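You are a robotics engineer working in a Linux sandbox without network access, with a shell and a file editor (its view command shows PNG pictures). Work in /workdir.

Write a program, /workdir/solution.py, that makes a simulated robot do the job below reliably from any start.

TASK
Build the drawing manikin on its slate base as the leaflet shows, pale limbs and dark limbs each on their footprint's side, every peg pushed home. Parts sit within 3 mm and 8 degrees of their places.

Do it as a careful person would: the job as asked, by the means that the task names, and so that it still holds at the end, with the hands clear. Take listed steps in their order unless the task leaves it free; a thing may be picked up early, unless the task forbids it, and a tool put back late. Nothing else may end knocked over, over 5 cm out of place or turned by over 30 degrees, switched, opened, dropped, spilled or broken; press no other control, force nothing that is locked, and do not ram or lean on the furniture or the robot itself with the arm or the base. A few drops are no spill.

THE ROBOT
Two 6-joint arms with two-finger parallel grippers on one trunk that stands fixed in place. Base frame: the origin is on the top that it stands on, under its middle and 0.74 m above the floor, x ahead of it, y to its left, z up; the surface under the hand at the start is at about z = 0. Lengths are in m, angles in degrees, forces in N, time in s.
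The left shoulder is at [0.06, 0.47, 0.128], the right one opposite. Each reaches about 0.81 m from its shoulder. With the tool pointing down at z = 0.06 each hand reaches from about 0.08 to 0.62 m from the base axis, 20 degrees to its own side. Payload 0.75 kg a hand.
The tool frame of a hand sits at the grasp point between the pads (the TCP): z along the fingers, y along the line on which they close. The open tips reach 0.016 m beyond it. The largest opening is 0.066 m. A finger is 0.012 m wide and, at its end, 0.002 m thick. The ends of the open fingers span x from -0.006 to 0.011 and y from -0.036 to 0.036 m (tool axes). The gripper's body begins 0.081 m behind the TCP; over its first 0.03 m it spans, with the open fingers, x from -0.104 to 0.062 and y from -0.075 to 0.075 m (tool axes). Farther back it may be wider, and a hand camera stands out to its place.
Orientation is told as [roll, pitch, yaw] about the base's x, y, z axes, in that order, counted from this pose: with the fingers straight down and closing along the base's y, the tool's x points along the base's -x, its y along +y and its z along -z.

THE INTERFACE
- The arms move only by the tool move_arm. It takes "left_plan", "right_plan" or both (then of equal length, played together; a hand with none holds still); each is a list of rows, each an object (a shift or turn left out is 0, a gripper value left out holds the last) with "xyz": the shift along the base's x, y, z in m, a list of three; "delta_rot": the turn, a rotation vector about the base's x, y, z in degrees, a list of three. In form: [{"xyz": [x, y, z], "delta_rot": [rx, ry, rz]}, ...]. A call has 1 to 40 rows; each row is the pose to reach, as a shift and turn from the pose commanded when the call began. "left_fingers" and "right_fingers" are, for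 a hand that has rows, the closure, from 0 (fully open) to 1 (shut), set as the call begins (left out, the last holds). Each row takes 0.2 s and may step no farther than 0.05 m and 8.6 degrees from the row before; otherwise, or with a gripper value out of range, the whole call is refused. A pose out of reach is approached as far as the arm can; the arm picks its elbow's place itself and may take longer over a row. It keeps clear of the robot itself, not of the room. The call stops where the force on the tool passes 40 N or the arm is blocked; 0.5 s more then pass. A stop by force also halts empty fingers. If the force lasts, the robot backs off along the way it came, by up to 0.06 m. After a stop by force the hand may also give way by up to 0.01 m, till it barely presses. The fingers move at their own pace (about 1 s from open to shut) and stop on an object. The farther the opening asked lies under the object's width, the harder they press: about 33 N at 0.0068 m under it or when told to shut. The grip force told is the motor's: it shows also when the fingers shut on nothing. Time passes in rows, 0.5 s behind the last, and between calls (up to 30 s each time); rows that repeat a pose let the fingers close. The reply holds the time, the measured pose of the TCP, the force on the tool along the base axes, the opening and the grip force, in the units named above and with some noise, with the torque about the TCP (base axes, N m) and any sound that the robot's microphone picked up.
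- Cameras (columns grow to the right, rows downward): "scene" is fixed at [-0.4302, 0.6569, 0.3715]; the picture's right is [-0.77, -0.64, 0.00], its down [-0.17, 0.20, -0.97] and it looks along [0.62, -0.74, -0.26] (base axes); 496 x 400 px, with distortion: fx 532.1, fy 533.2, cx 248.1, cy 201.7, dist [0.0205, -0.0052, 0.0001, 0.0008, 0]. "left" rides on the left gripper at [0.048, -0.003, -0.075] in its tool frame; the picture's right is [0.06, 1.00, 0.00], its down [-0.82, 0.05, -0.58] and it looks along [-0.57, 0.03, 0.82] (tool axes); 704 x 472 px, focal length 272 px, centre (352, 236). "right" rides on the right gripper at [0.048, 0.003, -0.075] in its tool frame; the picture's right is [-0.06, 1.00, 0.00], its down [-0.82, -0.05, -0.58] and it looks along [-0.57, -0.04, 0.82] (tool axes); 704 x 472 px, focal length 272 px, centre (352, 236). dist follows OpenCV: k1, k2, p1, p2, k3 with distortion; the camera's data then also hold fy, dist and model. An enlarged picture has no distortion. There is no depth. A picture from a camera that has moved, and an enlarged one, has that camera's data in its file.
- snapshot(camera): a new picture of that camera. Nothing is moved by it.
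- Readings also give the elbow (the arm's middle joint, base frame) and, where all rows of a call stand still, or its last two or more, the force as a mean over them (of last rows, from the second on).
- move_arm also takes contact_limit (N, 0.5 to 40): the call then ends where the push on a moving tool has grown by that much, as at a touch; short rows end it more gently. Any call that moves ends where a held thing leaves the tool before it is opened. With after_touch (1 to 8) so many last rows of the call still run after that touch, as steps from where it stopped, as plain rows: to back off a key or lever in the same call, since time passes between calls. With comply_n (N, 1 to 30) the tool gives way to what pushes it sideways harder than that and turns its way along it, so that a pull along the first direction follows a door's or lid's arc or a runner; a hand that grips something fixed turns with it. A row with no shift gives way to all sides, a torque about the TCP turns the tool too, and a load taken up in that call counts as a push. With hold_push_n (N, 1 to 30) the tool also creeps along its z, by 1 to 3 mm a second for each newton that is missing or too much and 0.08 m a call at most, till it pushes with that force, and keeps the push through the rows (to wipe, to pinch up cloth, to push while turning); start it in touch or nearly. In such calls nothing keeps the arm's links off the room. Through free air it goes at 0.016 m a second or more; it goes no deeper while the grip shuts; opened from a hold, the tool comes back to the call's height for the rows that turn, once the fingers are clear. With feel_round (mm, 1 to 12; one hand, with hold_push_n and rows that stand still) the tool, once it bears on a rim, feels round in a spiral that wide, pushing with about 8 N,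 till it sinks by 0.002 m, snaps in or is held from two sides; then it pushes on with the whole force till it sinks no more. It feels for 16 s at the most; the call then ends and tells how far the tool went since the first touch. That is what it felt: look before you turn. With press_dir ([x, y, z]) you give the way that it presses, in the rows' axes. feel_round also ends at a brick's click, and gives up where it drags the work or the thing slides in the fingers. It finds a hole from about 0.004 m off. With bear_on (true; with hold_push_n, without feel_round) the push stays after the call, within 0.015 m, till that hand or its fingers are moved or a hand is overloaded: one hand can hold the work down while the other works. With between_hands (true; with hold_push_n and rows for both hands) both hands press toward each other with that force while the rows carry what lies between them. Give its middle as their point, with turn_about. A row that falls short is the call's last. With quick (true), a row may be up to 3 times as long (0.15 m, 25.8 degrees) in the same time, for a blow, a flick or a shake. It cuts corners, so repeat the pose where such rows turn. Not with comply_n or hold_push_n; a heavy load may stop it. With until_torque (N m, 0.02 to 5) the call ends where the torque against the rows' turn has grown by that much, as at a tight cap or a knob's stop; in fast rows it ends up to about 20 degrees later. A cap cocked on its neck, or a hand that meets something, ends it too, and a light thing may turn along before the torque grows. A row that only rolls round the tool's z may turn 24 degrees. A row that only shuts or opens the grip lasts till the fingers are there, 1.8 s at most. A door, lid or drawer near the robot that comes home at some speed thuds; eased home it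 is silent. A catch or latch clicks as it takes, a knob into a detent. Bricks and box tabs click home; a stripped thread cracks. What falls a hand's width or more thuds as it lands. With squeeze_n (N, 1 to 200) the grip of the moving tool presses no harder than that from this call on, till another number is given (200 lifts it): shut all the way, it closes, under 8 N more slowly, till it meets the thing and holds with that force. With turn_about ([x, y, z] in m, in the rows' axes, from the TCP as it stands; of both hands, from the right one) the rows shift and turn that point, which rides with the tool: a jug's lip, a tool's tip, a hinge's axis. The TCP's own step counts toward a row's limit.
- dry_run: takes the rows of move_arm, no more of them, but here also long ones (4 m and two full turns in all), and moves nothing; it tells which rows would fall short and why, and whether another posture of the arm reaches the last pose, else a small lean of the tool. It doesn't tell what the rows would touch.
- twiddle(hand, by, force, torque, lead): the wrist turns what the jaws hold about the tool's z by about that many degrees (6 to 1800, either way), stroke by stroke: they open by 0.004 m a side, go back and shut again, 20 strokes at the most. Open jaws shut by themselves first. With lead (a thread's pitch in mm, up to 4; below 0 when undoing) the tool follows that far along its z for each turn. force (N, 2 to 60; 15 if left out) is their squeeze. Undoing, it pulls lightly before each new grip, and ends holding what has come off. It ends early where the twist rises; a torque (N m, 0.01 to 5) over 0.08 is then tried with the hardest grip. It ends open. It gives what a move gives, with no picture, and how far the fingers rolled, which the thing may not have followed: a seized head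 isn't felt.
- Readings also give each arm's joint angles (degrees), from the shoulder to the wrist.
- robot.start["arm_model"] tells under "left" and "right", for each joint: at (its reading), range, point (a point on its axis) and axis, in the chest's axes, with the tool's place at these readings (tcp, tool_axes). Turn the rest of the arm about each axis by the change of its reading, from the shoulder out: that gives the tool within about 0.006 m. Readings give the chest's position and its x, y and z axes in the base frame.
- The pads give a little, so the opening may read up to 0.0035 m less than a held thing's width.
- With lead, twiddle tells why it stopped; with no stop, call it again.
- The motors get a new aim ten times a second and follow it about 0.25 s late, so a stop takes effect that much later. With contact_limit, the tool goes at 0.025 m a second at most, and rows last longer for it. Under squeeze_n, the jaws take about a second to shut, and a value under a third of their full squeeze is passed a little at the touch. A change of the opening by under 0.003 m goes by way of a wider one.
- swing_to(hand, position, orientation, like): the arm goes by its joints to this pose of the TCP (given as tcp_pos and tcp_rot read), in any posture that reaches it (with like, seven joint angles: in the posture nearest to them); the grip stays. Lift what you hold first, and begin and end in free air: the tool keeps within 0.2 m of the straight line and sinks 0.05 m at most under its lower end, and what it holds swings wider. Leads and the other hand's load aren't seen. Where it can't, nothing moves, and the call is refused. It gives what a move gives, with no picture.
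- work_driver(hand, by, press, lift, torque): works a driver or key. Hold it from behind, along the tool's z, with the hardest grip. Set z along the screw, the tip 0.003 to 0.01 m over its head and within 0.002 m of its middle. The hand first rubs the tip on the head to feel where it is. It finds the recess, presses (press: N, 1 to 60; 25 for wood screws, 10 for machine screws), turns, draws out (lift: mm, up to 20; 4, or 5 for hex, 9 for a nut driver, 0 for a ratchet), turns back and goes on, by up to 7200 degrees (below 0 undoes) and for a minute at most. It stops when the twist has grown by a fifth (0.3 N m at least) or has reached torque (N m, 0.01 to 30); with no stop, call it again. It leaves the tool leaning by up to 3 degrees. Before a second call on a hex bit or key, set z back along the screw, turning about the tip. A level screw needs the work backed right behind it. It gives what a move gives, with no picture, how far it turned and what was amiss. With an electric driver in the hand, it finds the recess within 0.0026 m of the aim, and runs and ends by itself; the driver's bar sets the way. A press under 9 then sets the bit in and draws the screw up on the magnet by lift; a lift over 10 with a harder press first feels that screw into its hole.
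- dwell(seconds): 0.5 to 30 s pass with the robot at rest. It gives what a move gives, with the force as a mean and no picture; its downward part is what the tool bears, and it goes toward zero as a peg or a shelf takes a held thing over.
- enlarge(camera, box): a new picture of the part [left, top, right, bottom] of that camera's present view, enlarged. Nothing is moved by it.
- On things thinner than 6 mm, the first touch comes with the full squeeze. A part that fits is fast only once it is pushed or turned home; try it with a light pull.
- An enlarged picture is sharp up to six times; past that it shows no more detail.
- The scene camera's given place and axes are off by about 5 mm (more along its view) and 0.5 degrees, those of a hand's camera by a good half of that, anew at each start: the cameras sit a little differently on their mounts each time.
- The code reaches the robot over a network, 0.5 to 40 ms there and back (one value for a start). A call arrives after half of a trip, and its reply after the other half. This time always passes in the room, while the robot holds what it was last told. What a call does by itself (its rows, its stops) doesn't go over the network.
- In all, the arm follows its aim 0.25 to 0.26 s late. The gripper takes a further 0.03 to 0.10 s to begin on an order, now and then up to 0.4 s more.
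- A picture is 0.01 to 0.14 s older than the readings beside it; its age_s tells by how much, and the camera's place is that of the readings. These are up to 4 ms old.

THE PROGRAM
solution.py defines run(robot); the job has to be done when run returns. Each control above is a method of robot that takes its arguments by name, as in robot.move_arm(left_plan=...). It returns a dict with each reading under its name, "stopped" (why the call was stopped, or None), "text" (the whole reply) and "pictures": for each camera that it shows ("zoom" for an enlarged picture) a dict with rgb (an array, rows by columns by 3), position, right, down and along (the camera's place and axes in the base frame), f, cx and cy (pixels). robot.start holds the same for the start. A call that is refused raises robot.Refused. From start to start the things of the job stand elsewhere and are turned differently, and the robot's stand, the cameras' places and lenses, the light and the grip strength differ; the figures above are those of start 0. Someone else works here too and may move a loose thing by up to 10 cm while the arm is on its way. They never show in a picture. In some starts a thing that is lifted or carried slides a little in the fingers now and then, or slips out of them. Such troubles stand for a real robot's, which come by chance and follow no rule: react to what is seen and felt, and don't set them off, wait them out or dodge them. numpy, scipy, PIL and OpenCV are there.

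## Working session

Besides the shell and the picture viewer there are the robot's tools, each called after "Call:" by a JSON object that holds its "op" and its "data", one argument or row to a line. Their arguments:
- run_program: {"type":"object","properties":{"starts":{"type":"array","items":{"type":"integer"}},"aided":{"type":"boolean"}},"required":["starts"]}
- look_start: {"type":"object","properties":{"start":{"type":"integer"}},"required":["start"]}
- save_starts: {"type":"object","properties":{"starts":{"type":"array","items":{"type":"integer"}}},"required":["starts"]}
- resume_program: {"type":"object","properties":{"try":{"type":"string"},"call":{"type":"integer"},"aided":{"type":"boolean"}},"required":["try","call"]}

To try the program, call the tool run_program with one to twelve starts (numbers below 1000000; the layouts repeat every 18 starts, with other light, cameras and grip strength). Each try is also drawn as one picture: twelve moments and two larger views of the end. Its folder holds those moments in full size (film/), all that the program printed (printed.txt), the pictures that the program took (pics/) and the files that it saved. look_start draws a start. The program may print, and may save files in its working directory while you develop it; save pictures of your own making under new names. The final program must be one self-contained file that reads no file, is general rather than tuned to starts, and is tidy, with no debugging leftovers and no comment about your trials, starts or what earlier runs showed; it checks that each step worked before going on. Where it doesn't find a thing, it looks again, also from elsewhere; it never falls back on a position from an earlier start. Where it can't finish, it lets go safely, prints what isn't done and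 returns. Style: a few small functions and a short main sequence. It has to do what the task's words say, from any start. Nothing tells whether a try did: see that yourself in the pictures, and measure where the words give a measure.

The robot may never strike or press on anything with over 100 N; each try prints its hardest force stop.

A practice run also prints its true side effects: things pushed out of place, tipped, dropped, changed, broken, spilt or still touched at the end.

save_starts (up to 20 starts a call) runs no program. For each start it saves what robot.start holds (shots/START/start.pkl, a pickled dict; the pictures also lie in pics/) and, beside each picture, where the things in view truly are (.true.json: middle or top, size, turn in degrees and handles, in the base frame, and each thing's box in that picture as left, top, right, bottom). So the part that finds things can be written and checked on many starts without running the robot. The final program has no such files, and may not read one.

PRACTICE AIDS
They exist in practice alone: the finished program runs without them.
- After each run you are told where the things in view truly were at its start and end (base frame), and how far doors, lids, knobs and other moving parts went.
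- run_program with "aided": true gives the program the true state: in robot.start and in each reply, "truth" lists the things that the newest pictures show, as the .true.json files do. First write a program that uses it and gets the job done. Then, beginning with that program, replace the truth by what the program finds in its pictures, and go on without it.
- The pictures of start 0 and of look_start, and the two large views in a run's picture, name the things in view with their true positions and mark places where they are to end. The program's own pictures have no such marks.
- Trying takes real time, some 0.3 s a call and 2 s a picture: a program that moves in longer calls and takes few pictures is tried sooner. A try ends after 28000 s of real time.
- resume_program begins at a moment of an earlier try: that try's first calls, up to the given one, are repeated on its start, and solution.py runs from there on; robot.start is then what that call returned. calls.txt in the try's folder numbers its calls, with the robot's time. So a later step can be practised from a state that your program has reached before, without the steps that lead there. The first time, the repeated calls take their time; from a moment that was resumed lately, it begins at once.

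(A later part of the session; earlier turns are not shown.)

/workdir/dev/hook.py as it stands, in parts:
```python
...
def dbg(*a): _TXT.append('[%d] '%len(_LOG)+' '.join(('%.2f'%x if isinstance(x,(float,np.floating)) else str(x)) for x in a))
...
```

Call:
{"op": "run_program", "data": {
  "starts": [38,40,41,42,44,46,49,50,52,53,43,48],
  "aided": false
}}

```text
start 38: the program ran to its end; ended at 878 s after 638 calls; force stops 0; side effects: none; picture: runs/038_start38/film.png
truly, at the start (base frame, m): manikin base middle [0.158, -0.058, 0.015], turned -89.0 degrees; pale manikin upper arm middle [0.127, 0.187, 0.022], turned 99.0 degrees; pale manikin forearm middle [0.192, 0.122, 0.042], turned -81.0 degrees; pale manikin hand middle [0.073, 0.176, 0.028], turned -81.0 degrees; dark manikin upper arm middle [0.119, -0.273, 0.022], turned -94.0 degrees; dark manikin forearm middle [0.179, -0.204, 0.042], turned -94.0 degrees; dark manikin hand middle [0.064, -0.267, 0.028], turned 86.0 degrees; manikin pelvis middle [0.22, 0.268, 0.039], turned -81.0 degrees; pale manikin foot middle [0.073, 0.109, 0.027], turned -81.0 degrees; pale manikin shin middle [0.197, 0.189, 0.051], turned -81.0 degrees; pale manikin thigh middle [0.256, 0.137, 0.053], turned -81.0 degrees; dark manikin foot middle [0.059, -0.199, 0.027], turned -94.0 degrees; dark manikin shin middle [0.189, -0.27, 0.051], turned -94.0 degrees; dark manikin thigh middle [0.244, -0.214, 0.053], turned -94.0 degrees; manikin chest middle [0.218, -0.347, 0.045], turned -4.0 degrees; manikin neck middle [0.062, 0.249, 0.023], turned -81.0 degrees
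truly, at the end (base frame, m): manikin base middle [0.158, -0.058, 0.015], turned -89.0 degrees; pale manikin upper arm middle [0.156, 0.011, 0.303], turned 92.0 degrees; pale manikin forearm middle [0.155, 0.04, 0.338], turned -61.0 degrees; pale manikin hand middle [0.156, 0.038, 0.38], turned -89.0 degrees; dark manikin upper arm middle [0.16, -0.127, 0.303], turned -88.0 degrees; dark manikin forearm middle [0.161, -0.155, 0.338], turned -163.0 degrees; dark manikin hand middle [0.162, -0.153, 0.38], turned 91.0 degrees; manikin pelvis middle [0.158, -0.058, 0.231], turned -88.0 degrees; pale manikin foot middle [0.148, -0.041, 0.04], turned -89.0 degrees; pale manikin shin middle [0.158, -0.041, 0.09], turned -89.0 degrees; pale manikin thigh middle [0.158, -0.041, 0.167], turned -81.0 degrees; dark manikin foot middle [0.149, -0.075, 0.04], turned -89.0 degrees; dark manikin shin middle [0.159, -0.075, 0.09], turned -57.0 degrees; dark manikin thigh middle [0.159, -0.075, 0.167], turned -38.0 degrees; manikin chest middle [0.158, -0.058, 0.287], turned -88.0 degrees; manikin neck middle [0.158, -0.058, 0.327], turned -168.0 degrees

start 40: the program ran to its end; ended at 947 s after 671 calls; force stops 0; side effects: none; picture: runs/038_start40/film.png
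truly, at the start (base frame, m): manikin base middle [0.17, 0.041, 0.015], turned -73.0 degrees; pale manikin upper arm middle [0.1, 0.257, 0.022], turned 89.0 degrees; pale manikin forearm middle [0.153, 0.182, 0.042], turned -91.0 degrees; pale manikin hand middle [0.045, 0.257, 0.028], turned -91.0 degrees; dark manikin forearm middle [0.193, -0.127, 0.042], turned -83.0 degrees; dark manikin hand middle [0.093, -0.213, 0.028], turned 97.0 degrees; manikin pelvis middle [0.207, 0.321, 0.039], turned -91.0 degrees; pale manikin foot middle [0.033, 0.19, 0.027], turned -91.0 degrees; pale manikin shin middle [0.17, 0.246, 0.051], turned -91.0 degrees; pale manikin thigh middle [0.218, 0.185, 0.053], turned -91.0 degrees; dark manikin foot middle [0.075, -0.147, 0.027], turned -83.0 degrees; dark manikin shin middle [0.216, -0.19, 0.051], turned -83.0 degrees; dark manikin thigh middle [0.258, -0.124, 0.053], turned -83.0 degrees; manikin chest middle [0.26, -0.26, 0.045], turned 7.0 degrees; manikin neck middle [0.047, 0.33, 0.023], turned -91.0 degrees; manikin head middle [0.102, -0.285, 0.031], turned -83.0 degrees
truly, at the end (base frame, m): manikin base middle [0.17, 0.041, 0.015], turned -73.0 degrees; pale manikin upper arm middle [0.15, 0.107, 0.303], turned 107.0 degrees; pale manikin forearm middle [0.141, 0.135, 0.338], turned -24.0 degrees; pale manikin hand middle [0.141, 0.132, 0.38], turned -74.0 degrees; dark manikin upper arm middle [0.19, -0.025, 0.303], turned -73.0 degrees; dark manikin forearm middle [0.199, -0.052, 0.338], turned -106.0 degrees; dark manikin hand middle [0.199, -0.05, 0.38], turned 105.0 degrees; manikin pelvis middle [0.17, 0.041, 0.231], turned -73.0 degrees; pale manikin foot middle [0.155, 0.055, 0.04], turned -73.0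 degrees; pale manikin shin middle [0.165, 0.058, 0.09], turned -95.0 degrees; pale manikin thigh middle [0.165, 0.058, 0.167], turned -90.0 degrees; dark manikin foot middle [0.165, 0.022, 0.04], turned -73.0 degrees; dark manikin shin middle [0.175, 0.025, 0.09], turned -43.0 degrees; dark manikin thigh middle [0.175, 0.025, 0.167], turned -22.0 degrees; manikin chest middle [0.17, 0.041, 0.287], turned -73.0 degrees; manikin neck middle [0.17, 0.041, 0.327], turned 81.0 degrees
the pale foot is not where it was

start 41: the program ran to its end; ended at 1471 s after 1020 calls; force stops 0; side effects: none; picture: runs/038_start41/film.png
truly, at the start (base frame, m): manikin base middle [0.18, 0.04, 0.015], turned -102.0 degrees; pale manikin upper arm middle [0.09, 0.264, 0.022], turned 95.0 degrees; pale manikin forearm middle [0.151, 0.195, 0.042], turned -85.0 degrees; pale manikin hand middle [0.035, 0.258, 0.028], turned -85.0 degrees; dark manikin upper arm middle [0.15, -0.192, 0.022], turned -83.0 degrees; dark manikin forearm middle [0.196, -0.112, 0.042], turned -83.0 degrees; dark manikin hand middle [0.095, -0.197, 0.028], turned 97.0 degrees; manikin pelvis middle [0.189, 0.339, 0.039], turned -85.0 degrees; pale manikin foot middle [0.031, 0.19, 0.027], turned -85.0 degrees; pale manikin shin middle [0.16, 0.261, 0.051], turned -85.0 degrees; pale manikin thigh middle [0.215, 0.205, 0.053], turned -85.0 degrees; dark manikin foot middle [0.077, -0.132, 0.027], turned -83.0 degrees; dark manikin shin middle [0.218, -0.175, 0.051], turned -83.0 degrees; dark manikin thigh middle [0.261, -0.11, 0.053], turned -83.0 degrees; manikin chest middle [0.262, -0.246, 0.045], turned 7.0 degrees; manikin neck middle [0.029, 0.331, 0.023], turned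 -85.0 degrees
truly, at the end (base frame, m): manikin base middle [0.18, 0.04, 0.015], turned -103.0 degrees; pale manikin upper arm middle [0.195, 0.107, 0.303], turned 78.0 degrees; pale manikin forearm middle [0.201, 0.135, 0.338], turned -111.0 degrees; pale manikin hand middle [0.201, 0.133, 0.38], turned -101.0 degrees; dark manikin upper arm middle [0.165, -0.028, 0.303], turned -102.0 degrees; dark manikin forearm middle [0.159, -0.056, 0.338], turned -112.0 degrees; dark manikin hand middle [0.16, -0.054, 0.38], turned 77.0 degrees; manikin pelvis middle [0.18, 0.04, 0.231], turned -102.0 degrees; pale manikin foot middle [0.174, 0.058, 0.04], turned -103.0 degrees; pale manikin shin middle [0.183, 0.056, 0.09], turned -100.0 degrees; pale manikin thigh middle [0.183, 0.056, 0.167], turned -90.0 degrees; dark manikin foot middle [0.166, 0.025, 0.04], turned -103.0 degrees; dark manikin shin middle [0.176, 0.023, 0.09], turned -71.0 degrees; dark manikin thigh middle [0.176, 0.023, 0.167], turned -54.0 degrees; manikin chest middle [0.18, 0.04, 0.287], turned -102.0 degrees; manikin neck middle [0.18, 0.04, 0.327], turned -175.0 degrees
the dark hand has come off
stopped in row 3 (right hand): the held thing left the tool; the commanded pose is now the measured one
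stopped in row 25 (right hand): the held thing left the tool; the commanded pose is now the measured one

start 42: the program ran to its end; ended at 1051 s after 729 calls; force stops 0; side effects: none; picture: runs/038_start42/film.png
truly, at the start (base frame, m): manikin base middle [0.204, 0.044, 0.015], turned -77.0 degrees; pale manikin forearm middle [0.171, 0.206, 0.042], turned -78.0 degrees; pale manikin hand middle [0.048, 0.253, 0.028], turned -78.0 degrees; dark manikin upper arm middle [0.103, -0.215, 0.022], turned -90.0 degrees; dark manikin forearm middle [0.158, -0.142, 0.042], turned -90.0 degrees; dark manikin hand middle [0.048, -0.214, 0.028], turned 90.0 degrees; manikin pelvis middle [0.19, 0.353, 0.039], turned -78.0 degrees; pale manikin foot middle [0.052, 0.185, 0.027], turned -78.0 degrees; pale manikin shin middle [0.172, 0.272, 0.051], turned -78.0 degrees; pale manikin thigh middle [0.233, 0.224, 0.053], turned -78.0 degrees; dark manikin foot middle [0.038, -0.147, 0.027], turned -90.0 degrees; dark manikin shin middle [0.173, -0.207, 0.051], turned -90.0 degrees; dark manikin thigh middle [0.223, -0.146, 0.053], turned -90.0 degrees; manikin chest middle [0.208, -0.281, 0.045], turned 0.0 degrees; manikin neck middle [0.033, 0.324, 0.023], turned -78.0 degrees; manikin head middle [0.048, -0.287, 0.031], turned -90.0 degrees
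truly, at the end (base frame, m): manikin base middle [0.204, 0.045, 0.015], turned -77.0 degrees; pale manikin upper arm middle [0.189, 0.112, 0.303], turned 103.0 degrees; pale manikin forearm middle [0.183, 0.14, 0.338], turned -47.0 degrees; pale manikin hand middle [0.184, 0.138, 0.38], turned -76.0 degrees; dark manikin upper arm middle [0.22, -0.023, 0.303], turned -77.0 degrees; dark manikin forearm middle [0.226, -0.051, 0.338], turned -96.0 degrees; dark manikin hand middle [0.225, -0.049, 0.38], turned 102.0 degrees; manikin pelvis middle [0.204, 0.045, 0.231], turned -77.0 degrees; pale manikin foot middle [0.191, 0.059, 0.04], turned -77.0 degrees; pale manikin shin middle [0.2, 0.061, 0.09], turned -100.0 degrees; pale manikin thigh middle [0.2, 0.061, 0.167], turned -80.0 degrees; dark manikin foot middle [0.198, 0.026, 0.04], turned -78.0 degrees; dark manikin shin middle [0.208, 0.028, 0.09], turned -52.0 degrees; dark manikin thigh middle [0.208, 0.028, 0.167], turned -66.0 degrees; manikin chest middle [0.204, 0.045, 0.287], turned -77.0 degrees; manikin neck middle [0.204, 0.045, 0.327], turned -179.0 degrees
the chest does not show in the hand
the left hand falls short

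start 44: the program ran to its end; ended at 856 s after 634 calls; force stops 0; side effects: none; picture: runs/038_start44/film.png
truly, at the start (base frame, m): manikin base middle [0.176, 0.009, 0.015], turned -107.0 degrees; pale manikin upper arm middle [0.11, 0.235, 0.022], turned 96.0 degrees; pale manikin forearm middle [0.172, 0.167, 0.042], turned -84.0 degrees; pale manikin hand middle [0.056, 0.228, 0.028], turned -84.0 degrees; dark manikin upper arm middle [0.131, -0.204, 0.022], turned -95.0 degrees; dark manikin forearm middle [0.192, -0.135, 0.042], turned -95.0 degrees; dark manikin hand middle [0.076, -0.198, 0.028], turned 85.0 degrees; manikin pelvis middle [0.208, 0.311, 0.039], turned -84.0 degrees; pale manikin foot middle [0.053, 0.16, 0.027], turned -84.0 degrees; pale manikin shin middle [0.181, 0.233, 0.051], turned -84.0 degrees; pale manikin thigh middle [0.237, 0.178, 0.053], turned -84.0 degrees; dark manikin foot middle [0.072, -0.13, 0.027], turned -95.0 degrees; dark manikin shin middle [0.201, -0.201, 0.051], turned -95.0 degrees; dark manikin thigh middle [0.256, -0.145, 0.053], turned -95.0 degrees; manikin chest middle [0.23, -0.279, 0.045], turned -5.0 degrees; manikin neck middle [0.048, 0.3, 0.023], turned -84.0 degrees
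truly, at the end (base frame, m): manikin base middle [0.176, 0.009, 0.015], turned -107.0 degrees; pale manikin upper arm middle [0.197, 0.075, 0.303], turned 73.0 degrees; pale manikin forearm middle [0.205, 0.103, 0.338], turned -78.0 degrees; pale manikin hand middle [0.205, 0.101, 0.38], turned -105.0 degrees; dark manikin upper arm middle [0.156, -0.057, 0.303], turned -107.0 degrees; dark manikin forearm middle [0.148, -0.084, 0.338], turned -122.0 degrees; dark manikin hand middle [0.149, -0.082, 0.38], turned 72.0 degrees; manikin pelvis middle [0.176, 0.009, 0.231], turned -107.0 degrees; pale manikin foot middle [0.171, 0.028, 0.04], turned -107.0 degrees; pale manikin shin middle [0.181, 0.026, 0.09], turned -102.0 degrees; pale manikin thigh middle [0.181, 0.026, 0.167], turned -80.0 degrees; dark manikin foot middle [0.161, -0.004, 0.04], turned -107.0 degrees; dark manikin shin middle [0.171, -0.007, 0.09], turned -88.0 degrees; dark manikin thigh middle [0.171, -0.007, 0.167], turned -102.0 degrees; manikin chest middle [0.176, 0.009, 0.287], turned -107.0 degrees; manikin neck middle [0.176, 0.009, 0.327], turned 19.0 degrees

start 46: the program ran to its end; ended at 863 s after 634 calls; force stops 0; side effects: none; picture: runs/038_start46/film.png
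truly, at the start (base frame, m): manikin base middle [0.162, -0.059, 0.015], turned -102.0 degrees; pale manikin upper arm middle [0.137, 0.212, 0.022], turned 81.0 degrees; pale manikin forearm middle [0.18, 0.131, 0.042], turned -99.0 degrees; pale manikin hand middle [0.083, 0.219, 0.028], turned -99.0 degrees; dark manikin upper arm middle [0.128, -0.281, 0.022], turned -95.0 degrees; dark manikin forearm middle [0.189, -0.212, 0.042], turned -95.0 degrees; dark manikin hand middle [0.073, -0.274, 0.028], turned 85.0 degrees; manikin pelvis middle [0.251, 0.261, 0.039], turned -99.0 degrees; pale manikin foot middle [0.062, 0.155, 0.027], turned -99.0 degrees; pale manikin shin middle [0.205, 0.193, 0.051], turned -99.0 degrees; pale manikin thigh middle [0.245, 0.125, 0.053], turned -99.0 degrees; dark manikin foot middle [0.069, -0.207, 0.027], turned -95.0 degrees; dark manikin shin middle [0.198, -0.278, 0.051], turned -95.0 degrees; dark manikin thigh middle [0.253, -0.223, 0.053], turned -95.0 degrees; manikin chest middle [0.227, -0.356, 0.045], turned -5.0 degrees; manikin neck middle [0.094, 0.291, 0.023], turned -99.0 degrees
truly, at the end (base frame, m): manikin base middle [0.162, -0.059, 0.015], turned -102.0 degrees; pale manikin upper arm middle [0.176, 0.008, 0.303], turned 79.0 degrees; pale manikin forearm middle [0.182, 0.036, 0.338], turned -104.0 degrees; pale manikin hand middle [0.181, 0.034, 0.38], turned -101.0 degrees; dark manikin upper arm middle [0.149, -0.127, 0.303], turned -101.0 degrees; dark manikin forearm middle [0.143, -0.155, 0.338], turned -51.0 degrees; dark manikin hand middle [0.143, -0.153, 0.38], turned 79.0 degrees; manikin pelvis middle [0.162, -0.06, 0.231], turned -102.0 degrees; pale manikin foot middle [0.156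, -0.04, 0.04], turned -102.0 degrees; pale manikin shin middle [0.166, -0.042, 0.09], turned -113.0 degrees; pale manikin thigh middle [0.166, -0.042, 0.167], turned -128.0 degrees; dark manikin foot middle [0.149, -0.074, 0.04], turned -102.0 degrees; dark manikin shin middle [0.159, -0.076, 0.09], turned -71.0 degrees; dark manikin thigh middle [0.159, -0.076, 0.167], turned -45.0 degrees; manikin chest middle [0.162, -0.06, 0.287], turned -101.0 degrees; manikin neck middle [0.162, -0.06, 0.327], turned 22.0 degrees

start 49: the program ran to its end; ended at 1017 s after 677 calls; force stops 0; side effects: none; picture: runs/038_start49/film.png
truly, at the start (base frame, m): manikin base middle [0.158, -0.014, 0.015], turned -71.0 degrees; pale manikin upper arm middle [0.141, 0.25, 0.022], turned 91.0 degrees; pale manikin forearm middle [0.197, 0.177, 0.042], turned -89.0 degrees; pale manikin hand middle [0.086, 0.247, 0.028], turned -89.0 degrees; dark manikin upper arm middle [0.093, -0.253, 0.022], turned -85.0 degrees; dark manikin forearm middle [0.141, -0.175, 0.042], turned -85.0 degrees; dark manikin hand middle [0.038, -0.256, 0.028], turned 95.0 degrees; manikin pelvis middle [0.245, 0.317, 0.039], turned -89.0 degrees; pale manikin foot middle [0.077, 0.18, 0.027], turned -89.0 degrees; pale manikin shin middle [0.211, 0.242, 0.051], turned -89.0 degrees; pale manikin thigh middle [0.262, 0.183, 0.053], turned -89.0 degrees; dark manikin foot middle [0.022, -0.19, 0.027], turned -85.0 degrees; dark manikin shin middle [0.162, -0.238, 0.051], turned -85.0 degrees; dark manikin thigh middle [0.206, -0.174, 0.053], turned -85.0 degrees; manikin chest middle [0.203, -0.31, 0.045], turned 5.0 degrees; manikin neck middle [0.085, 0.32, 0.023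], turned -89.0 degrees
truly, at the end (base frame, m): manikin base middle [0.158, -0.014, 0.015], turned -71.0 degrees; pale manikin upper arm middle [0.135, 0.05, 0.303], turned 109.0 degrees; pale manikin forearm middle [0.126, 0.078, 0.338], turned -90.0 degrees; pale manikin hand middle [0.127, 0.076, 0.38], turned -70.0 degrees; dark manikin upper arm middle [0.18, -0.08, 0.303], turned -71.0 degrees; dark manikin forearm middle [0.19, -0.107, 0.338], turned -101.0 degrees; dark manikin hand middle [0.319, -0.195, 0.005], turned 40.0 degrees; manikin pelvis middle [0.158, -0.015, 0.231], turned -71.0 degrees; pale manikin foot middle [0.143, -0.002, 0.04], turned -71.0 degrees; pale manikin shin middle [0.152, 0.002, 0.09], turned -107.0 degrees; pale manikin thigh middle [0.152, 0.002, 0.167], turned -115.0 degrees; dark manikin foot middle [0.154, -0.034, 0.04], turned -71.0 degrees; dark manikin shin middle [0.163, -0.031, 0.09], turned -49.0 degrees; dark manikin thigh middle [0.163, -0.031, 0.167], turned -27.0 degrees; manikin chest middle [0.158, -0.015, 0.287], turned -71.0 degrees; manikin neck middle [0.158, -0.015, 0.327], turned 12.0 degrees
stopped in row 1 (right hand): the held thing left the tool; the commanded pose is now the measured one
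no grip reaches the dark hand
no grip reaches the dark hand
no grip reaches the dark hand
no grip reaches the dark hand
no grip reaches the dark hand
Not in place: dark hand

start 50: the program ran to its end; ended at 906 s after 675 calls; force stops 0; side effects: none; picture: runs/038_start50/film.png
truly, at the start (base frame, m): manikin base middle [0.167, 0.006, 0.015], turned -64.0 degrees; pale manikin upper arm middle [0.109, 0.226, 0.022], turned 87.0 degrees; pale manikin forearm middle [0.16, 0.149, 0.042], turned -93.0 degrees; pale manikin hand middle [0.054, 0.226, 0.028], turned -93.0 degrees; dark manikin upper arm middle [0.104, -0.237, 0.022], turned -77.0 degrees; dark manikin hand middle [0.05, -0.247, 0.028], turned 103.0 degrees; manikin pelvis middle [0.217, 0.287, 0.039], turned -93.0 degrees; pale manikin foot middle [0.041, 0.16, 0.027], turned -93.0 degrees; pale manikin shin middle [0.178, 0.214, 0.051], turned -93.0 degrees; pale manikin thigh middle [0.226, 0.151, 0.053], turned -93.0 degrees; dark manikin foot middle [0.025, -0.184, 0.027], turned -77.0 degrees; dark manikin shin middle [0.17, -0.213, 0.051], turned -77.0 degrees; dark manikin thigh middle [0.206, -0.143, 0.053], turned -77.0 degrees; manikin chest middle [0.221, -0.278, 0.045], turned 13.0 degrees; manikin neck middle [0.057, 0.299, 0.023], turned -93.0 degrees; manikin head middle [0.066, -0.318, 0.031], turned -77.0 degrees
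truly, at the end (base frame, m): manikin base middle [0.167, 0.006, 0.015], turned -64.0 degrees; pale manikin upper arm middle [0.137, 0.068, 0.303], turned 116.0 degrees; pale manikin forearm middle [0.124, 0.094, 0.338], turned -71.0 degrees; pale manikin hand middle [0.125, 0.092, 0.38], turned -65.0 degrees; dark manikin upper arm middle [0.197, -0.056, 0.303], turned -64.0 degrees; dark manikin forearm middle [0.21, -0.082, 0.338], turned -80.0 degrees; dark manikin hand middle [0.209, -0.08, 0.38], turned 113.0 degrees; manikin pelvis middle [0.167, 0.006, 0.231], turned -64.0 degrees; pale manikin foot middle [0.151, 0.016, 0.04], turned -64.0 degrees; pale manikin shin middle [0.16, 0.021, 0.09], turned -99.0 degrees; pale manikin thigh middle [0.16, 0.021, 0.167], turned -104.0 degrees; dark manikin foot middle [0.166, -0.014, 0.04], turned -64.0 degrees; dark manikin shin middle [0.175, -0.01, 0.09], turned -20.0 degrees; dark manikin thigh middle [0.175, -0.01, 0.167], turned -16.0 degrees; manikin chest middle [0.167, 0.006, 0.287], turned -64.0 degrees; manikin neck middle [0.167, 0.006, 0.327], turned -162.0 degrees

start 52: the program ran to its end; ended at 1124 s after 815 calls; force stops 1, the hardest at 43 N; side effects: none; picture: runs/038_start52/film.png
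truly, at the start (base frame, m): manikin base middle [0.162, -0.041, 0.015], turned -64.0 degrees; pale manikin upper arm middle [0.138, 0.168, 0.022], turned 91.0 degrees; pale manikin forearm middle [0.194, 0.095, 0.042], turned -89.0 degrees; pale manikin hand middle [0.083, 0.166, 0.028], turned -89.0 degrees; dark manikin upper arm middle [0.113, -0.269, 0.022], turned -85.0 degrees; dark manikin forearm middle [0.162, -0.191, 0.042], turned -85.0 degrees; dark manikin hand middle [0.058, -0.272, 0.028], turned 95.0 degrees; manikin pelvis middle [0.242, 0.236, 0.039], turned -89.0 degrees; pale manikin foot middle [0.074, 0.098, 0.027], turned -89.0 degrees; pale manikin shin middle [0.208, 0.16, 0.051], turned -89.0 degrees; pale manikin thigh middle [0.259, 0.101, 0.053], turned -89.0 degrees; dark manikin foot middle [0.042, -0.206, 0.027], turned -85.0 degrees; dark manikin shin middle [0.182, -0.255, 0.051], turned -85.0 degrees; dark manikin thigh middle [0.227, -0.191, 0.053], turned -85.0 degrees; manikin chest middle [0.223, -0.326, 0.045], turned 5.0 degrees; manikin neck middle [0.082, 0.238, 0.023], turned -89.0 degrees
truly, at the end (base frame, m): manikin base middle [0.162, -0.041, 0.015], turned -64.0 degrees; pale manikin upper arm middle [0.132, 0.021, 0.303], turned 116.0 degrees; pale manikin forearm middle [0.12, 0.047, 0.338], turned -129.0 degrees; pale manikin hand middle [0.12, 0.045, 0.38], turned -65.0 degrees; dark manikin upper arm middle [0.192, -0.103, 0.303], turned -64.0 degrees; dark manikin forearm middle [0.205, -0.129, 0.338], turned -57.0 degrees; dark manikin hand middle [0.121, -0.119, 0.005], turned -5.0 degrees; manikin pelvis middle [0.162, -0.041, 0.231], turned -64.0 degrees; pale manikin foot middle [0.146, -0.03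, 0.04], turned -65.0 degrees; pale manikin shin middle [0.155, -0.025, 0.09], turned -112.0 degrees; pale manikin thigh middle [0.155, -0.025, 0.167], turned -98.0 degrees; dark manikin foot middle [0.161, -0.06, 0.04], turned -64.0 degrees; dark manikin shin middle [0.17, -0.056, 0.09], turned -26.0 degrees; dark manikin thigh middle [0.17, -0.056, 0.167], turned -20.0 degrees; manikin chest middle [0.162, -0.041, 0.287], turned -64.0 degrees; manikin neck middle [0.162, -0.041, 0.327], turned 18.0 degrees
the right hand falls short
the dark forearm is not where it was
stopped in row 1 (right hand): the held thing left the tool; the commanded pose is now the measured one
no grip reaches the dark hand
stopped in row 4 (right hand): the force on the tool passed its limit at 43 N (the readings are from after the stop); the commanded pose is now the measured one
no grip reaches the dark hand
no grip reaches the dark hand
no grip reaches the dark hand
Not in place: dark hand

start 53: the program ran to its end; ended at 884 s after 647 calls; force stops 0; side effects: none; picture: runs/038_start53/film.png
truly, at the start (base frame, m): manikin base middle [0.167, 0.028, 0.015], turned -88.0 degrees; pale manikin upper arm middle [0.103, 0.271, 0.022], turned 100.0 degrees; pale manikin forearm middle [0.17, 0.208, 0.042], turned -80.0 degrees; pale manikin hand middle [0.049, 0.26, 0.028], turned -80.0 degrees; dark manikin upper arm middle [0.1, -0.173, 0.022], turned -88.0 degrees; dark manikin forearm middle [0.153, -0.098, 0.042], turned -88.0 degrees; dark manikin hand middle [0.045, -0.173, 0.028], turned 92.0 degrees; manikin pelvis middle [0.195, 0.355, 0.039], turned -80.0 degrees; pale manikin foot middle [0.051, 0.192, 0.027], turned -80.0 degrees;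 pale manikin shin middle [0.174, 0.275, 0.051], turned -80.0 degrees; pale manikin thigh middle [0.234, 0.224, 0.053], turned -80.0 degrees; dark manikin foot middle [0.033, -0.106, 0.027], turned -88.0 degrees; dark manikin shin middle [0.17, -0.162, 0.051], turned -88.0 degrees; dark manikin thigh middle [0.218, -0.101, 0.053], turned -88.0 degrees; manikin chest middle [0.207, -0.236, 0.045], turned 2.0 degrees; manikin neck middle [0.037, 0.332, 0.023], turned -80.0 degrees
truly, at the end (base frame, m): manikin base middle [0.167, 0.028, 0.015], turned -88.0 degrees; pale manikin upper arm middle [0.164, 0.097, 0.303], turned 92.0 degrees; pale manikin forearm middle [0.163, 0.126, 0.338], turned -95.0 degrees; pale manikin hand middle [0.163, 0.124, 0.38], turned -89.0 degrees; dark manikin upper arm middle [0.169, -0.041, 0.303], turned -88.0 degrees; dark manikin forearm middle [0.17, -0.069, 0.338], turned -49.0 degrees; dark manikin hand middle [0.17, -0.067, 0.38], turned 92.0 degrees; manikin pelvis middle [0.167, 0.028, 0.231], turned -88.0 degrees; pale manikin foot middle [0.156, 0.045, 0.04], turned -88.0 degrees; pale manikin shin middle [0.166, 0.045, 0.09], turned -90.0 degrees; pale manikin thigh middle [0.166, 0.045, 0.167], turned -90.0 degrees; dark manikin foot middle [0.157, 0.011, 0.04], turned -88.0 degrees; dark manikin shin middle [0.167, 0.011, 0.09], turned -62.0 degrees; dark manikin thigh middle [0.168, 0.011, 0.167], turned -80.0 degrees; manikin chest middle [0.167, 0.028, 0.287], turned -88.0 degrees; manikin neck middle [0.167, 0.028, 0.327], turned 91.0 degrees

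start 43: the program ran to its end; ended at 1000 s after 734 calls; force stops 0; side effects: none; picture: runs/038_start43/film.png
truly, at the start (base frame, m): manikin base middle [0.169, 0.004, 0.015], turned -108.0 degrees; pale manikin upper arm middle [0.123, 0.245, 0.022], turned 102.0 degrees; pale manikin forearm middle [0.191, 0.183, 0.042], turned -78.0 degrees; pale manikin hand middle [0.069, 0.232, 0.028], turned -78.0 degrees; dark manikin upper arm middle [0.122, -0.222, 0.022], turned -87.0 degrees; dark manikin forearm middle [0.173, -0.146, 0.042], turned -87.0 degrees; dark manikin hand middle [0.067, -0.224, 0.028], turned 93.0 degrees; manikin pelvis middle [0.213, 0.331, 0.039], turned -78.0 degrees; pale manikin foot middle [0.073, 0.164, 0.027], turned -78.0 degrees; pale manikin shin middle [0.193, 0.25, 0.051], turned -78.0 degrees; pale manikin thigh middle [0.254, 0.201, 0.053], turned -78.0 degrees; dark manikin foot middle [0.054, -0.157, 0.027], turned -87.0 degrees; dark manikin shin middle [0.192, -0.21, 0.051], turned -87.0 degrees; dark manikin thigh middle [0.238, -0.147, 0.053], turned -87.0 degrees; manikin chest middle [0.231, -0.283, 0.045], turned 3.0 degrees; manikin neck middle [0.055, 0.304, 0.023], turned -78.0 degrees
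truly, at the end (base frame, m): manikin base middle [0.169, 0.004, 0.015], turned -108.0 degrees; pale manikin upper arm middle [0.192, 0.069, 0.303], turned 71.0 degrees; pale manikin forearm middle [0.201, 0.097, 0.338], turned -85.0 degrees; pale manikin hand middle [0.2, 0.095, 0.38], turned -107.0 degrees; dark manikin upper arm middle [0.147, -0.061, 0.303], turned -109.0 degrees; dark manikin forearm middle [0.138, -0.088, 0.338], turned -117.0 degrees; dark manikin hand middle [0.139, -0.086, 0.38], turned 72.0 degrees; manikin pelvis middle [0.169, 0.004, 0.231], turned -108.0 degrees; pale manikin foot middle [0.165, 0.023, 0.04], turned -108.0 degrees; pale manikin shin middle [0.174, 0.02, 0.09], turned -100.0 degrees; pale manikin thigh middle [0.174, 0.02, 0.167], turned -84.0 degrees; dark manikin foot middle [0.154, -0.009, 0.04], turned -109.0 degrees; dark manikin shin middle [0.164, -0.012, 0.09], turned -79.0 degrees; dark manikin thigh middle [0.164, -0.012, 0.167], turned -62.0 degrees; manikin chest middle [0.17, 0.004, 0.287], turned -109.0 degrees; manikin neck middle [0.17, 0.004, 0.327], turned -138.0 degrees
the dark foot is not where it was

start 48: the program ran to its end; ended at 1055 s after 747 calls; force stops 0; side effects: none; picture: runs/038_start48/film.png
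truly, at the start (base frame, m): manikin base middle [0.21, -0.058, 0.015], turned -75.0 degrees; pale manikin upper arm middle [0.104, 0.188, 0.022], turned 99.0 degrees; pale manikin forearm middle [0.17, 0.124, 0.042], turned -81.0 degrees; pale manikin hand middle [0.05, 0.178, 0.028], turned -81.0 degrees; dark manikin upper arm middle [0.132, -0.281, 0.022], turned -91.0 degrees; dark manikin forearm middle [0.189, -0.208, 0.042], turned -91.0 degrees; manikin pelvis middle [0.197, 0.27, 0.039], turned -81.0 degrees; pale manikin foot middle [0.05, 0.11, 0.027], turned -81.0 degrees; pale manikin shin middle [0.174, 0.19, 0.051], turned -81.0 degrees; pale manikin thigh middle [0.233, 0.139, 0.053], turned -81.0 degrees; dark manikin shin middle [0.202, -0.274, 0.051], turned -91.0 degrees; dark manikin thigh middle [0.254, -0.215, 0.053], turned -91.0 degrees; manikin chest middle [0.235, -0.35, 0.045], turned -1.0 degrees; manikin neck middle [0.038, 0.25, 0.023], turned -81.0 degrees; manikin head middle [0.075, -0.351, 0.031], turned -91.0 degrees; manikin leaflet middle [0.473, -0.051, 0.133], turned -106.0 degrees
truly, at the end (base frame, m): manikin base middle [0.21, -0.058, 0.015], turned -75.0 degrees; pale manikin upper arm middle [0.193, 0.009, 0.303], turned 105.0 degrees; pale manikin forearm middle [0.186, 0.037, 0.338], turned -68.0 degrees; pale manikin hand middle [0.186, 0.035, 0.38], turned -75.0 degrees; dark manikin upper arm middle [0.228, -0.124, 0.303], turned -75.0 degrees; dark manikin forearm middle [0.235, -0.152, 0.338], turned -73.0 degrees; dark manikin hand middle [0.235, -0.15, 0.38], turned 105.0 degrees; manikin pelvis middle [0.21, -0.058, 0.231], turned -75.0 degrees; pale manikin foot middle [0.196, -0.044, 0.04], turned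 -76.0 degrees; pale manikin shin middle [0.206, -0.041, 0.09], turned -92.0 degrees; pale manikin thigh middle [0.206, -0.041, 0.167], turned -81.0 degrees; dark manikin foot middle [0.205, -0.077, 0.04], turned -76.0 degrees; dark manikin shin middle [0.214, -0.074, 0.09], turned -47.0 degrees; dark manikin thigh middle [0.214, -0.074, 0.167], turned -22.0 degrees; manikin chest middle [0.21, -0.058, 0.287], turned -75.0 degrees; manikin neck middle [0.21, -0.058, 0.327], turned -170.0 degrees
the left hand falls short
stopped in row 1 (right hand): the held thing left the tool; the commanded pose is now the measured one
```

```bash
cd /workdir; for s in 41 49 52; do echo "## $s"; awk '/===== dark hand/{f=1} f{print; if(/TROUBLE/) exit}' runs/038_start$s/dbg.txt | cut -c1-170; done; echo; grep -B12 "left the tool" runs/038_start48/dbg.txt | cut -c1-170
```

```text
## 41
[579] ===== dark hand 579
[579] costs [ 2.63  2.77  5.9  10.4 ]
[581] grip right 25.00 [ 79.15 -15.62 151.    19.07  21.59 -32.84] [78.18  2.19 59.64 -0.83 92.57  1.11]
[581] route 0.00 22.00 114.00
[582] route 0.00 22.00 114.00
[584] locate [ 2.03  1.43 -4.67  0.03  0.02  0.76] 0.54 0.92 
[587] locate [ 0.19  0.54  1.21  0.02 -0.01  1.21] 0.55 0.88 
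[588] grasp err [-0.14  0.04  0.3   0.12  0.14 -0.22]
[589] width 12.30 13.00
[590] route 0.08 22.00 114.00
[593] figure [-1.82 -1.69  0.03  0.86 -0.46 -0.64] 0.85 pp(0.0,0.0,-0.1,-0.5) pu(0.0,-0.0,0.0,-0.0) du(0.0,-0.0,1.0,-0.5) pf(-0.0,-0.0,-0.0,-0.0) df(-0.0,0.0,0.3,-0.0) ph
[593] held [ 0.    0.    0.09  0.05  0.22 -0.04] 0.80
[595] figure [ 0.06  0.01 -0.37  0.09 -0.11  0.02] 0.81 pp(0.0,-0.0,-0.0,-0.5) pu(0.0,-0.2,0.0,-0.2) du(0.1,0.0,1.0,-0.4) pf(-0.0,0.1,-0.0,0.0) df(-0.1,0.1,0.3,0.0) ph(-0
[595] held [-0.06 -0.    0.09  0.02  0.06 -0.08] 0.78
[596] down [-0.42 -0.73 14.45 -0.02  0.26  0.05] 0.00 [1.4, 15.5, 13.5] 
[597] down [-0.18 -0.17 13.03 -0.1   0.01  0.09] 0.00 [2.9, 12.3, 12.4] 
[598] down [-0.13  0.36 10.92 -0.22 -0.04  0.03] 0.00 [3.0, 13.9, 12.4] 
[599] down [-0.11  0.37  9.69 -0.03 -0.09  0.01] 0.00 [2.2, 13.9, 13.0] 
[600] down [-0.09  0.22  9.57  0.07 -0.11  0.  ] 0.00 [1.5, 13.3, 13.9] 
[601] down [-0.09 -0.13  8.95  0.17 -0.13 -0.01] 0.70 [1.5, 13.8, 13.0] 
[602] down [ 0.21  0.13  7.89  0.27  0.2  -0.02] 0.70 [-0.9, -0.3, 2.5] 
[603] down [ 0.67 -0.04  7.58  0.13  0.07 -0.01] 0.70 [2.2, 7.4, 8.5] 
[604] down [-0.29 -0.87  7.28 -0.1   0.03 -0.06] 1.40 [2.4, 12.0, 12.8] 
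[605] down [-0.59 -1.18  7.08 -0.1   0.03 -0.06] 2 [-0.4, 5.6, 7.3] 
[606] down [ 0.19 -0.28  6.95  0.07 -0.1  -0.12] 2 [0.1, -0.2, 8.0] 
[607] down [-0.44  0.43  6.46  0.1  -0.02  0.03] 2 [-1.5, -5.6, -2.7] 
[608] sunk 1.89 6.48 0.71 
[609] down [-0.35  0.68  6.01  0.08 -0.14 -0.07] 0.00 [-3.1, -11.2, -10.0] 
[610] down [-0.37 -0.86  5.45  0.17  0.13  0.27] 0.65 [1.9, 5.4, 4.9] 
[611] down [ 0.43 -0.76  5.08  0.18 -0.17 -0.28] 0.65 [0.3, -1.5, 7.1] 
[612] down [ 0.32 -0.52  4.33 -0.13 -0.16 -0.02] 1.30 [-3.0, -9.7, -5.6] 
[613] down [-1.   -0.46  3.97 -0.01  0.26  0.11] 1.30 [1.4, 9.9, 14.3] 
[614] down [ 0.2  -0.69  3.75 -0.07  0.01  0.18] 1.50 [2.2, 10.3, 14.6] 
[615] down [ 0.69 -0.81  3.43 -0.12 -0.16  0.08] 1.50 [2.6, 9.5, 15.9] 
[616] down [ 0.15  0.28  2.98  0.43 -0.03 -0.01] 1.50 [1.7, 4.4, 8.1] 
[618] NOTE move_arm {'heard': 'thud'}
[619] route 0.00 22.00 114.00
[623] check [-2.08 -0.98 -0.72  0.24 -1.01  0.87] 0.65 0.00  pp(0.0,-0.1,0.2,0.1) pu(0.0,-0.1,0.5,0.2) du(-0.0,-0.1,0.7,0.0) pf(-0.0,0.1,0.0,0.0) df(-0.0,-0.0,0.1,-0.0) p
[623] TROUBLE the dark hand has come off
## 49
[555] ===== dark hand 555
[555] costs [ 6.13 13.9    inf   inf]
[562] costs [4.06 4.7  4.99 6.36]
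[564] grip right 2.00 [ 97.69 -13.55 144.07  -2.45  50.01 -72.97] [  71.14   22.54   23.07   -2.35  133.09 -117.83]
[564] route 0.00 22.00 114.00
[565] route 0.00 22.00 114.00
[567] locate [ 0.4   0.94  4.93 -0.03 -0.07  0.32] 0.61 0.98 
[570] locate [ 0.3   0.56 -0.8   0.15  0.08  0.51] 0.50 0.97 
[572] grasp err [-0.85  0.38 -0.03  0.18  0.1  -0.19]
[573] width 24.70 26.50
[574] put right 0.00 [ 53.24  -9.49 139.63  -0.17  51.54   1.17] [ 194.18 -287.11    9.  ]
[574] route 0.00 22.00 114.00
[578] down [ 0.24 -0.05 12.95 -0.17  0.02 -0.23] 0.00 [1.1, -1.5, 3.6] 
[579] down [-0.16  1.58 11.36  0.24  0.08  0.01] 0.00 [-0.3, 2.3, 4.8] 
[580] down [ 1.3   0.57 10.55  0.14 -0.34  0.16] 0.00 [0.5, 0.5, 4.8] 
[581] down [-1.08 -0.45  8.88  0.13  0.09 -0.15] 0.00 [-0.2, 1.2, 3.8] 
[582] NOTE move_arm {'stopped': 'stopped in row 1 (right hand): the held thing left the tool; the commanded pose is now the measured one', 'stopped in row 1 (right hand)'
[582] TROUBLE stopped in row 1 (right hand): the held thing left the tool; the commanded pose is now the measured one
## 52
[691] ===== dark hand 691
[691] costs [10.58 18.4    inf   inf]
[698] costs [5.88 5.97 7.07 8.01]
[700] grip right 2.00 [ 84.76 -15.26 145.05   2.38  50.92  66.84] [ 65.59  23.87  20.79   2.02 137.07  28.45]
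[700] route 0.00 22.00 114.00
[701] route 0.00 22.00 114.00
[703] locate [-0.83 -2.34  1.2  -0.   -0.25  0.66] 0.50 0.97 
[706] locate [ 1.02  0.12 -1.04  0.02 -0.17 -0.54] 0.43 0.98 
[707] grasp err [-0.13  0.36  0.62 -0.09  0.01  0.  ]
[708] width 24.50 26.50
[709] put right 0.00 [ 90.16  -6.56 136.55  -0.17  52.04  -1.14] [  62.23 -226.46    9.  ]
[709] route 0.00 22.00 114.00
[713] down [ 0.    0.65 14.06  0.2   0.01 -0.07] 0.00 [0.3, 1.7, 5.1] 
[714] down [ 0.13 -0.03 12.44  0.2   0.    0.03] 0.00 [-0.2, 0.4, 5.0] 
[715] down [ 0.34 -0.37 10.79 -0.1   0.    0.03] 0.00 [0.7, -7.1, 1.9] 
[716] down [0.11 0.81 9.51 0.2  0.   0.03] 0.00 [0.7, 0.2, 4.2] 
[717] down [ 0.44 -0.08  7.35 -0.2   0.    0.03] 0.00 [0.0, -1.4, 2.8] 
[718] down [ 0.11  0.38  5.82 -0.3   0.01  0.03] 0.00 [1.2, 1.0, 5.8] 
[719] down [ 0.34 -0.21  3.23  0.    0.    0.03] 0.00 [0.8, 1.2, 4.5] 
[720] down [ 0.43  0.47  1.22  0.1   0.   -0.07] 0.00 [0.5, -0.9, 12.3] 
[721] down [-0.11  1.79  0.66  0.5   0.    0.03] 0.00 [0.5, -0.5, 16.9] 
[722] down [-0.74  2.41  0.28  0.7  -0.01  0.33] 0.00 [0.8, 1.7, 19.4] 
[723] down [-0.75  2.56  0.29  0.8  -0.    0.23] 0.60 [-0.5, 0.6, 18.0] 
[724] down [-0.74  2.05  0.06  0.6  -0.    0.23] 1 [-0.2, -3.2, 15.3] 
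[725] NOTE move_arm {'stopped': 'stopped in row 1 (right hand): the held thing left the tool; the commanded pose is now the measured one', 'stopped in row 1 (right hand)'
[725] TROUBLE stopped in row 1 (right hand): the held thing left the tool; the commanded pose is now the measured one

[629] down [ 0.39 -0.32 10.    0.11 -0.1   0.14] 0.00 [1.3, -2.5, 2.7] 
[630] down [-0.18 -0.69  8.29 -0.19  0.02  0.23] 0.00 [1.0, -3.9, 2.9] 
[631] down [-0.02  0.9   7.25  0.03  0.21 -0.07] 0.00 [-0.5, 2.0, 6.3] 
[632] down [ 0.41  0.58  6.47  0.11 -0.09 -0.15] 0.00 [1.1, 2.1, 6.9] 
[633] down [-0.95 -0.01  5.48 -0.09 -0.17  0.16] 0.00 [0.3, 2.3, 5.9] 
[634] down [-0.75 -0.31  3.65  0.12  0.02  0.16] 0.00 [-0.1, 2.4, 4.6] 
[635] down [ 0.22 -0.99  1.35 -0.18  0.05 -0.14] 0.00 [-1.1, -0.4, 5.9] 
[636] down [ 0.26  0.65  1.04  0.21 -0.08  0.08] 0.00 [0.0, -0.6, 17.1] 
[637] down [ 0.26  0.75  0.84  0.21 -0.08  0.08] 0.60 [-0.4, -5.9, 18.8] 
[638] down [-0.59  0.94  0.51  0.23  0.21  0.16] 1 [-0.8, -4.4, 17.3] 
[639] down [-0.7   1.34  0.    0.23  0.22  0.17] 1 [-0.9, -1.6, 18.2] 
[640] down [-0.52  1.59 -0.4   0.33  0.21  0.07] 1 [-1.3, 1.3, 16.8] 
[641] NOTE move_arm {'stopped': 'stopped in row 1 (right hand): the held thing left the tool; the commanded pose is now the measured one', 'stopped in row 1 (right hand)'
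[641] TROUBLE stopped in row 1 (right hand): the held thing left the tool; the commanded pose is now the measured one
```

```bash
cd /workdir && cat > dev/sunk.py <<'EOF'
import glob,re,sys,numpy as np
rows=[]
for r in sorted(g for a in sys.argv[1].split(',') for g in glob.glob('/workdir/runs/'+a+'*')):
    for s in open(r+'/dbg.txt').read().split('=====')[1:]:
        name=re.sub(r' \d+','',s.split('\n')[0]).strip();L=s.split('\n');push=0;n=0
        for i,l in enumerate(L):
            v=np.array(re.findall(r'-?\d+\.?\d*',l),float)
            if '] held' in l: push=0;n=0
            if '] down' in l: push=max(push,v[7]);n+=v[3]<11
            if '] sunk' in l:
                h=v[2];p2=0;out=''
                for m in L[i+1:]:
                    w=np.array(re.findall(r'-?\d+\.?\d*',m),float)
                    if '] down' in m: h=w[3];p2=max(p2,w[7])
                    elif 'MISSED' in m: out=m[6:40];break
                    elif 'thud' in m: out+='THUD'
                    elif '] check' in m: out+=' seen %.2f z %.1f'%(w[8],w[3]);break
                rows.append((v[1],'%s %-12s sunk %.2f h %.1f push %.1f n %d | end %.1f push %.1f %s'%(r[-11:],name,v[1],v[2],push,n,h,p2,out),push,h))
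print(len(rows),np.percentile([r[0] for r in rows],[5,25,50,75,90]))
for r in sorted(rows):
    if r[0]>0.9 or r[2]>1 or r[3]>1.2: print(r[1])
EOF
python3 dev/sunk.py 033,034,037,038
```

```text
120 [-0.9825 -0.3025  0.06    0.6225  1.344 ]
034_start15 dark hand    sunk -0.98 h 5.4 push 1.4 n 6 | end 5.4 push 0.0 MISSED TRUE [ 1.3  2.5  4.5 -1. ] 
038_start50 dark hand    sunk -0.42 h 6.0 push 2.0 n 2 | end -0.3 push 0.0  seen 0.80 z -1.0
/034_start0 dark forearm sunk -0.15 h 6.2 push 1.1 n 5 | end 0.3 push 0.0  seen 0.91 z -0.8
038_start50 dark hand    sunk 0.04 h 5.2 push 2.0 n 7 | end 5.2 push 0.0 MISSED 
/034_start1 pale hand    sunk 0.11 h 6.2 push 1.4 n 2 | end 0.4 push 0.0  seen 0.89 z -1.0
038_start50 dark hand    sunk 0.22 h 6.7 push 2.0 n 8 | end 6.7 push 0.0 MISSED 
038_start53 pale hand    sunk 0.30 h 6.3 push 1.4 n 5 | end 0.6 push 0.0  seen 0.86 z -0.8
038_start50 dark forearm sunk 0.60 h 5.9 push 1.4 n 2 | end -1.2 push 0.7  seen 0.87 z -0.7
/033_start0 pale hand    sunk 0.91 h 5.0 push 0.0 n 0 | end -1.1 push 0.0  seen 0.82 z 0.3
037_start17 pale forearm sunk 0.92 h 5.7 push 0.0 n 5 | end -0.5 push 0.7  seen 0.90 z -0.8
/033_start1 dark forearm sunk 0.99 h 6.1 push 0.0 n 0 | end 0.5 push 0.0  seen 0.82 z -1.3
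034_start15 pale forearm sunk 1.02 h 3.2 push 0.7 n 5 | end -0.8 push 0.0  seen 0.86 z -0.7
038_start44 pale hand    sunk 1.05 h 5.7 push 0.7 n 3 | end -0.5 push 0.0  seen 0.90 z -1.1
038_start46 dark forearm sunk 1.06 h 6.3 push 0.7 n 4 | end 0.5 push 0.0  seen 0.84 z -0.7
/034_start0 pale forearm sunk 1.11 h 4.0 push 0.7 n 6 | end -0.0 push 0.0  seen 0.84 z -0.9
/037_start2 dark forearm sunk 1.14 h 5.5 push 0.7 n 4 | end 0.4 push 0.0  seen 0.85 z -0.7
034_start11 dark forearm sunk 1.18 h 3.3 push 0.7 n 4 | end -0.7 push 0.0  seen 0.93 z -0.8
034_start15 pale hand    sunk 1.22 h 5.9 push 0.0 n 3 | end -3.9 push 0.0  seen 0.84 z -1.3
038_start48 pale hand    sunk 1.34 h 6.2 push 0.0 n 2 | end 0.4 push 0.0  seen 0.88 z -1.3
/033_start9 dark forearm sunk 1.38 h 6.9 push 0.0 n 0 | end 0.4 push 0.0  seen 0.93 z -0.7
037_start12 pale forearm sunk 1.53 h 5.4 push 0.0 n 4 | end -0.1 push 0.0  seen 0.88 z -0.9
/034_start9 pale forearm sunk 1.54 h 6.5 push 0.0 n 4 | end -0.1 push 0.0  seen 0.89 z -0.8
038_start53 dark forearm sunk 1.66 h 5.8 push 0.0 n 3 | end -0.1 push 0.0  seen 0.85 z -0.6
038_start41 dark hand    sunk 1.89 h 6.5 push 2.0 n 10 | end 3.0 push 1.5 THUD seen 0.00 z -0.7
038_start40 dark forearm sunk 2.00 h 4.7 push 2.0 n 10 | end -1.2 push 0.0  seen 0.89 z -0.8
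038_start43 dark hand    sunk 2.20 h 6.8 push 0.7 n 7 | end 6.8 push 0.0 MISSED 
038_start53 dark forearm sunk 2.26 h 6.8 push 0.7 n 4 | end 6.8 push 0.0 MISSED 
038_start43 dark hand    sunk 2.32 h 6.7 push 2.0 n 8 | end 6.7 push 0.0 MISSED 
033_start12 pale hand    sunk 3.10 h 6.5 push 0.0 n 0 | end 6.5 push 0.0 MISSED TRUE [-3.  -0.8  8.5  1. ] 
033_start12 pale hand    sunk 3.37 h 5.9 push 0.0 n 0 | end 5.9 push 0.0 MISSED TRUE [-0.5  0.6  6.5  1. ] 
/033_start9 dark forearm sunk 4.52 h 5.1 push 0.0 n 0 | end 5.1 push 0.0 MISSED TRUE [ 0.2  0.2  8.3 -9. ] 
```

```bash
cd /workdir && export OMP_NUM_THREADS=1; python3 dev/ov.py 038_start41 2 1 593 595 608 ; python3 dev/bias3.py 033,034,037 hand | grep -v "^ " ; grep -h -A0 "MISSED" runs/038*/dbg.txt | wc -l; for d in runs/038_start*; do awk -v d=$(basename $d) '/=====/{p=$3" "$4" "$5} /MISSED|RESEAT/{ print d, p, $0}' $d/dbg.txt; done
```

```text
/033_start0 pale hand [ 1.59 -0.46  1.54] 
/033_start0 dark hand [-0.55  0.28  0.1 ] MISS
/033_start1 pale hand [-0.29  0.4  -0.09] 
/033_start1 dark hand [-2.53 -0.35 -1.91] MISS
033_start11 pale hand [-0.09 -0.27  0.66] 
033_start11 dark hand [-0.09 -0.22  0.12] 
033_start12 pale hand [-0.55 -0.09  0.99] MISS
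033_start12 dark hand [-0.58  0.44 -0.06] 
033_start15 pale hand [0.19 0.19 0.86] 
/033_start7 pale hand [-1.02  0.29 -0.24] 
/033_start7 dark hand [-0.54 -0.39  0.1 ] 
/034_start0 pale hand [1.2  0.53 0.14] 
/034_start0 dark hand [0.36 0.45 0.95] 
/034_start1 pale hand [-0.53 -0.13  0.66] 
/034_start1 dark hand [-1.14 -0.69  0.2 ] 
034_start11 pale hand [1.07 0.07 0.85] 
034_start11 dark hand [-0.02 -0.24  0.54] 
034_start15 pale hand [ 1.81 -0.42  1.75] 
034_start15 dark hand [-1.44  0.43  0.15] MISS
/034_start3 pale hand [0.9  0.11 0.49] 
/034_start3 dark hand [-0.17 -0.33  1.38] 
/034_start9 pale hand [ 1.37 -0.13  0.58] 
/034_start9 dark hand [-1.19 -0.04  0.21] 
037_start12 pale hand [-1.16 -0.01  0.58] 
037_start16 pale hand [ 1.36 -0.14  0.49] 
037_start16 dark hand [-0.67 -0.23  0.78] 
037_start17 pale hand [ 0.43 -0.07 -0.38] 
/037_start2 pale hand [ 0.98 -0.78  0.81] 
/037_start7 pale hand [ 1.33 -0.22  0.73] 
13
038_start43 chest 317  [344] MISSED 
038_start43 head 398  [424] MISSED 
038_start43 pale forearm 533 [571] RESEAT
038_start43 dark hand 656 [684] MISSED 
038_start43 dark hand 656 [702] MISSED 
038_start50 dark hand 588 [619] MISSED 
038_start50 dark hand 588 [639] MISSED 
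038_start53 dark forearm 526 [549] MISSED 
```

View /tmp/a.png

```text
The path /tmp/a.png does not exist. Please provide a valid path.
```

```bash
cd /workdir && ls -la /tmp/a.png; cat dev/ov.py
```

```text
"""ov.py run cols scale call call ... : overlays (last made at each call number) -> /tmp/a.png ; p<call> = raw picture of that call"""
import sys,pickle,cv2,numpy as np,glob,os
def pic_files(run):
    L=pickle.load(open(run+'/log.pkl','rb'))['log']
    files=[f for f in sorted(glob.glob(run+'/pics/*.png'),key=lambda f:int(os.path.basename(f).split('_')[0])) if not os.path.basename(f).startswith('000')]
    return dict(zip([i+1 for i,l in enumerate(L) if l.get('reply',{}).get('pics')],files))
if __name__=='__main__':
    if os.path.exists('/tmp/a.png'): os.remove('/tmp/a.png')
    run=sorted(glob.glob('/workdir/runs/'+sys.argv[1]+'*'))[0] if not os.path.isdir(sys.argv[1]) else sys.argv[1];cols=int(sys.argv[2]);sc=float(sys.argv[3])
    O=dict(pickle.load(open(run+'/ov.pkl','rb'))) if os.path.exists(run+'/ov.pkl') else {};F=pic_files(run) if os.path.exists(run+'/log.pkl') else {};ims=[]
    for a in sys.argv[4:]:
        if a[0]=='p': k=min(F,key=lambda k:abs(k-int(a[1:])));im=cv2.imread(F[k])
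        elif a[0]=='f': k=a;im=cv2.imread(sorted(glob.glob(run+'/film/*'))[int(a[1:])])
        else: k=min(O,key=lambda k:abs(k-int(a)));im=cv2.imdecode(O[k],1)
        if im.shape[1]==704: im=im[::-1,::-1]
        c=np.zeros((472,704,3),'u1');s=min(472/im.shape[0],704/im.shape[1]);im=cv2.resize(im,None,fx=s,fy=s);c[:im.shape[0],:im.shape[1]]=im[:472,:704]
        c=cv2.resize(c,None,fx=sc,fy=sc,interpolation=cv2.INTER_AREA);cv2.putText(c,str(k),(3,14),0,.5,(0,255,255));ims.append(c)
    while len(ims)%cols: ims.append(ims[0]*0)
    cv2.imwrite('/tmp/a.png',np.vstack([np.hstack(ims[i:i+cols]) for i in range(0,len(ims),cols)]))ls: cannot access '/tmp/a.png': No such file or directory
```

View /tmp/a.png

```text
The path /tmp/a.png does not exist. Please provide a valid path.
```

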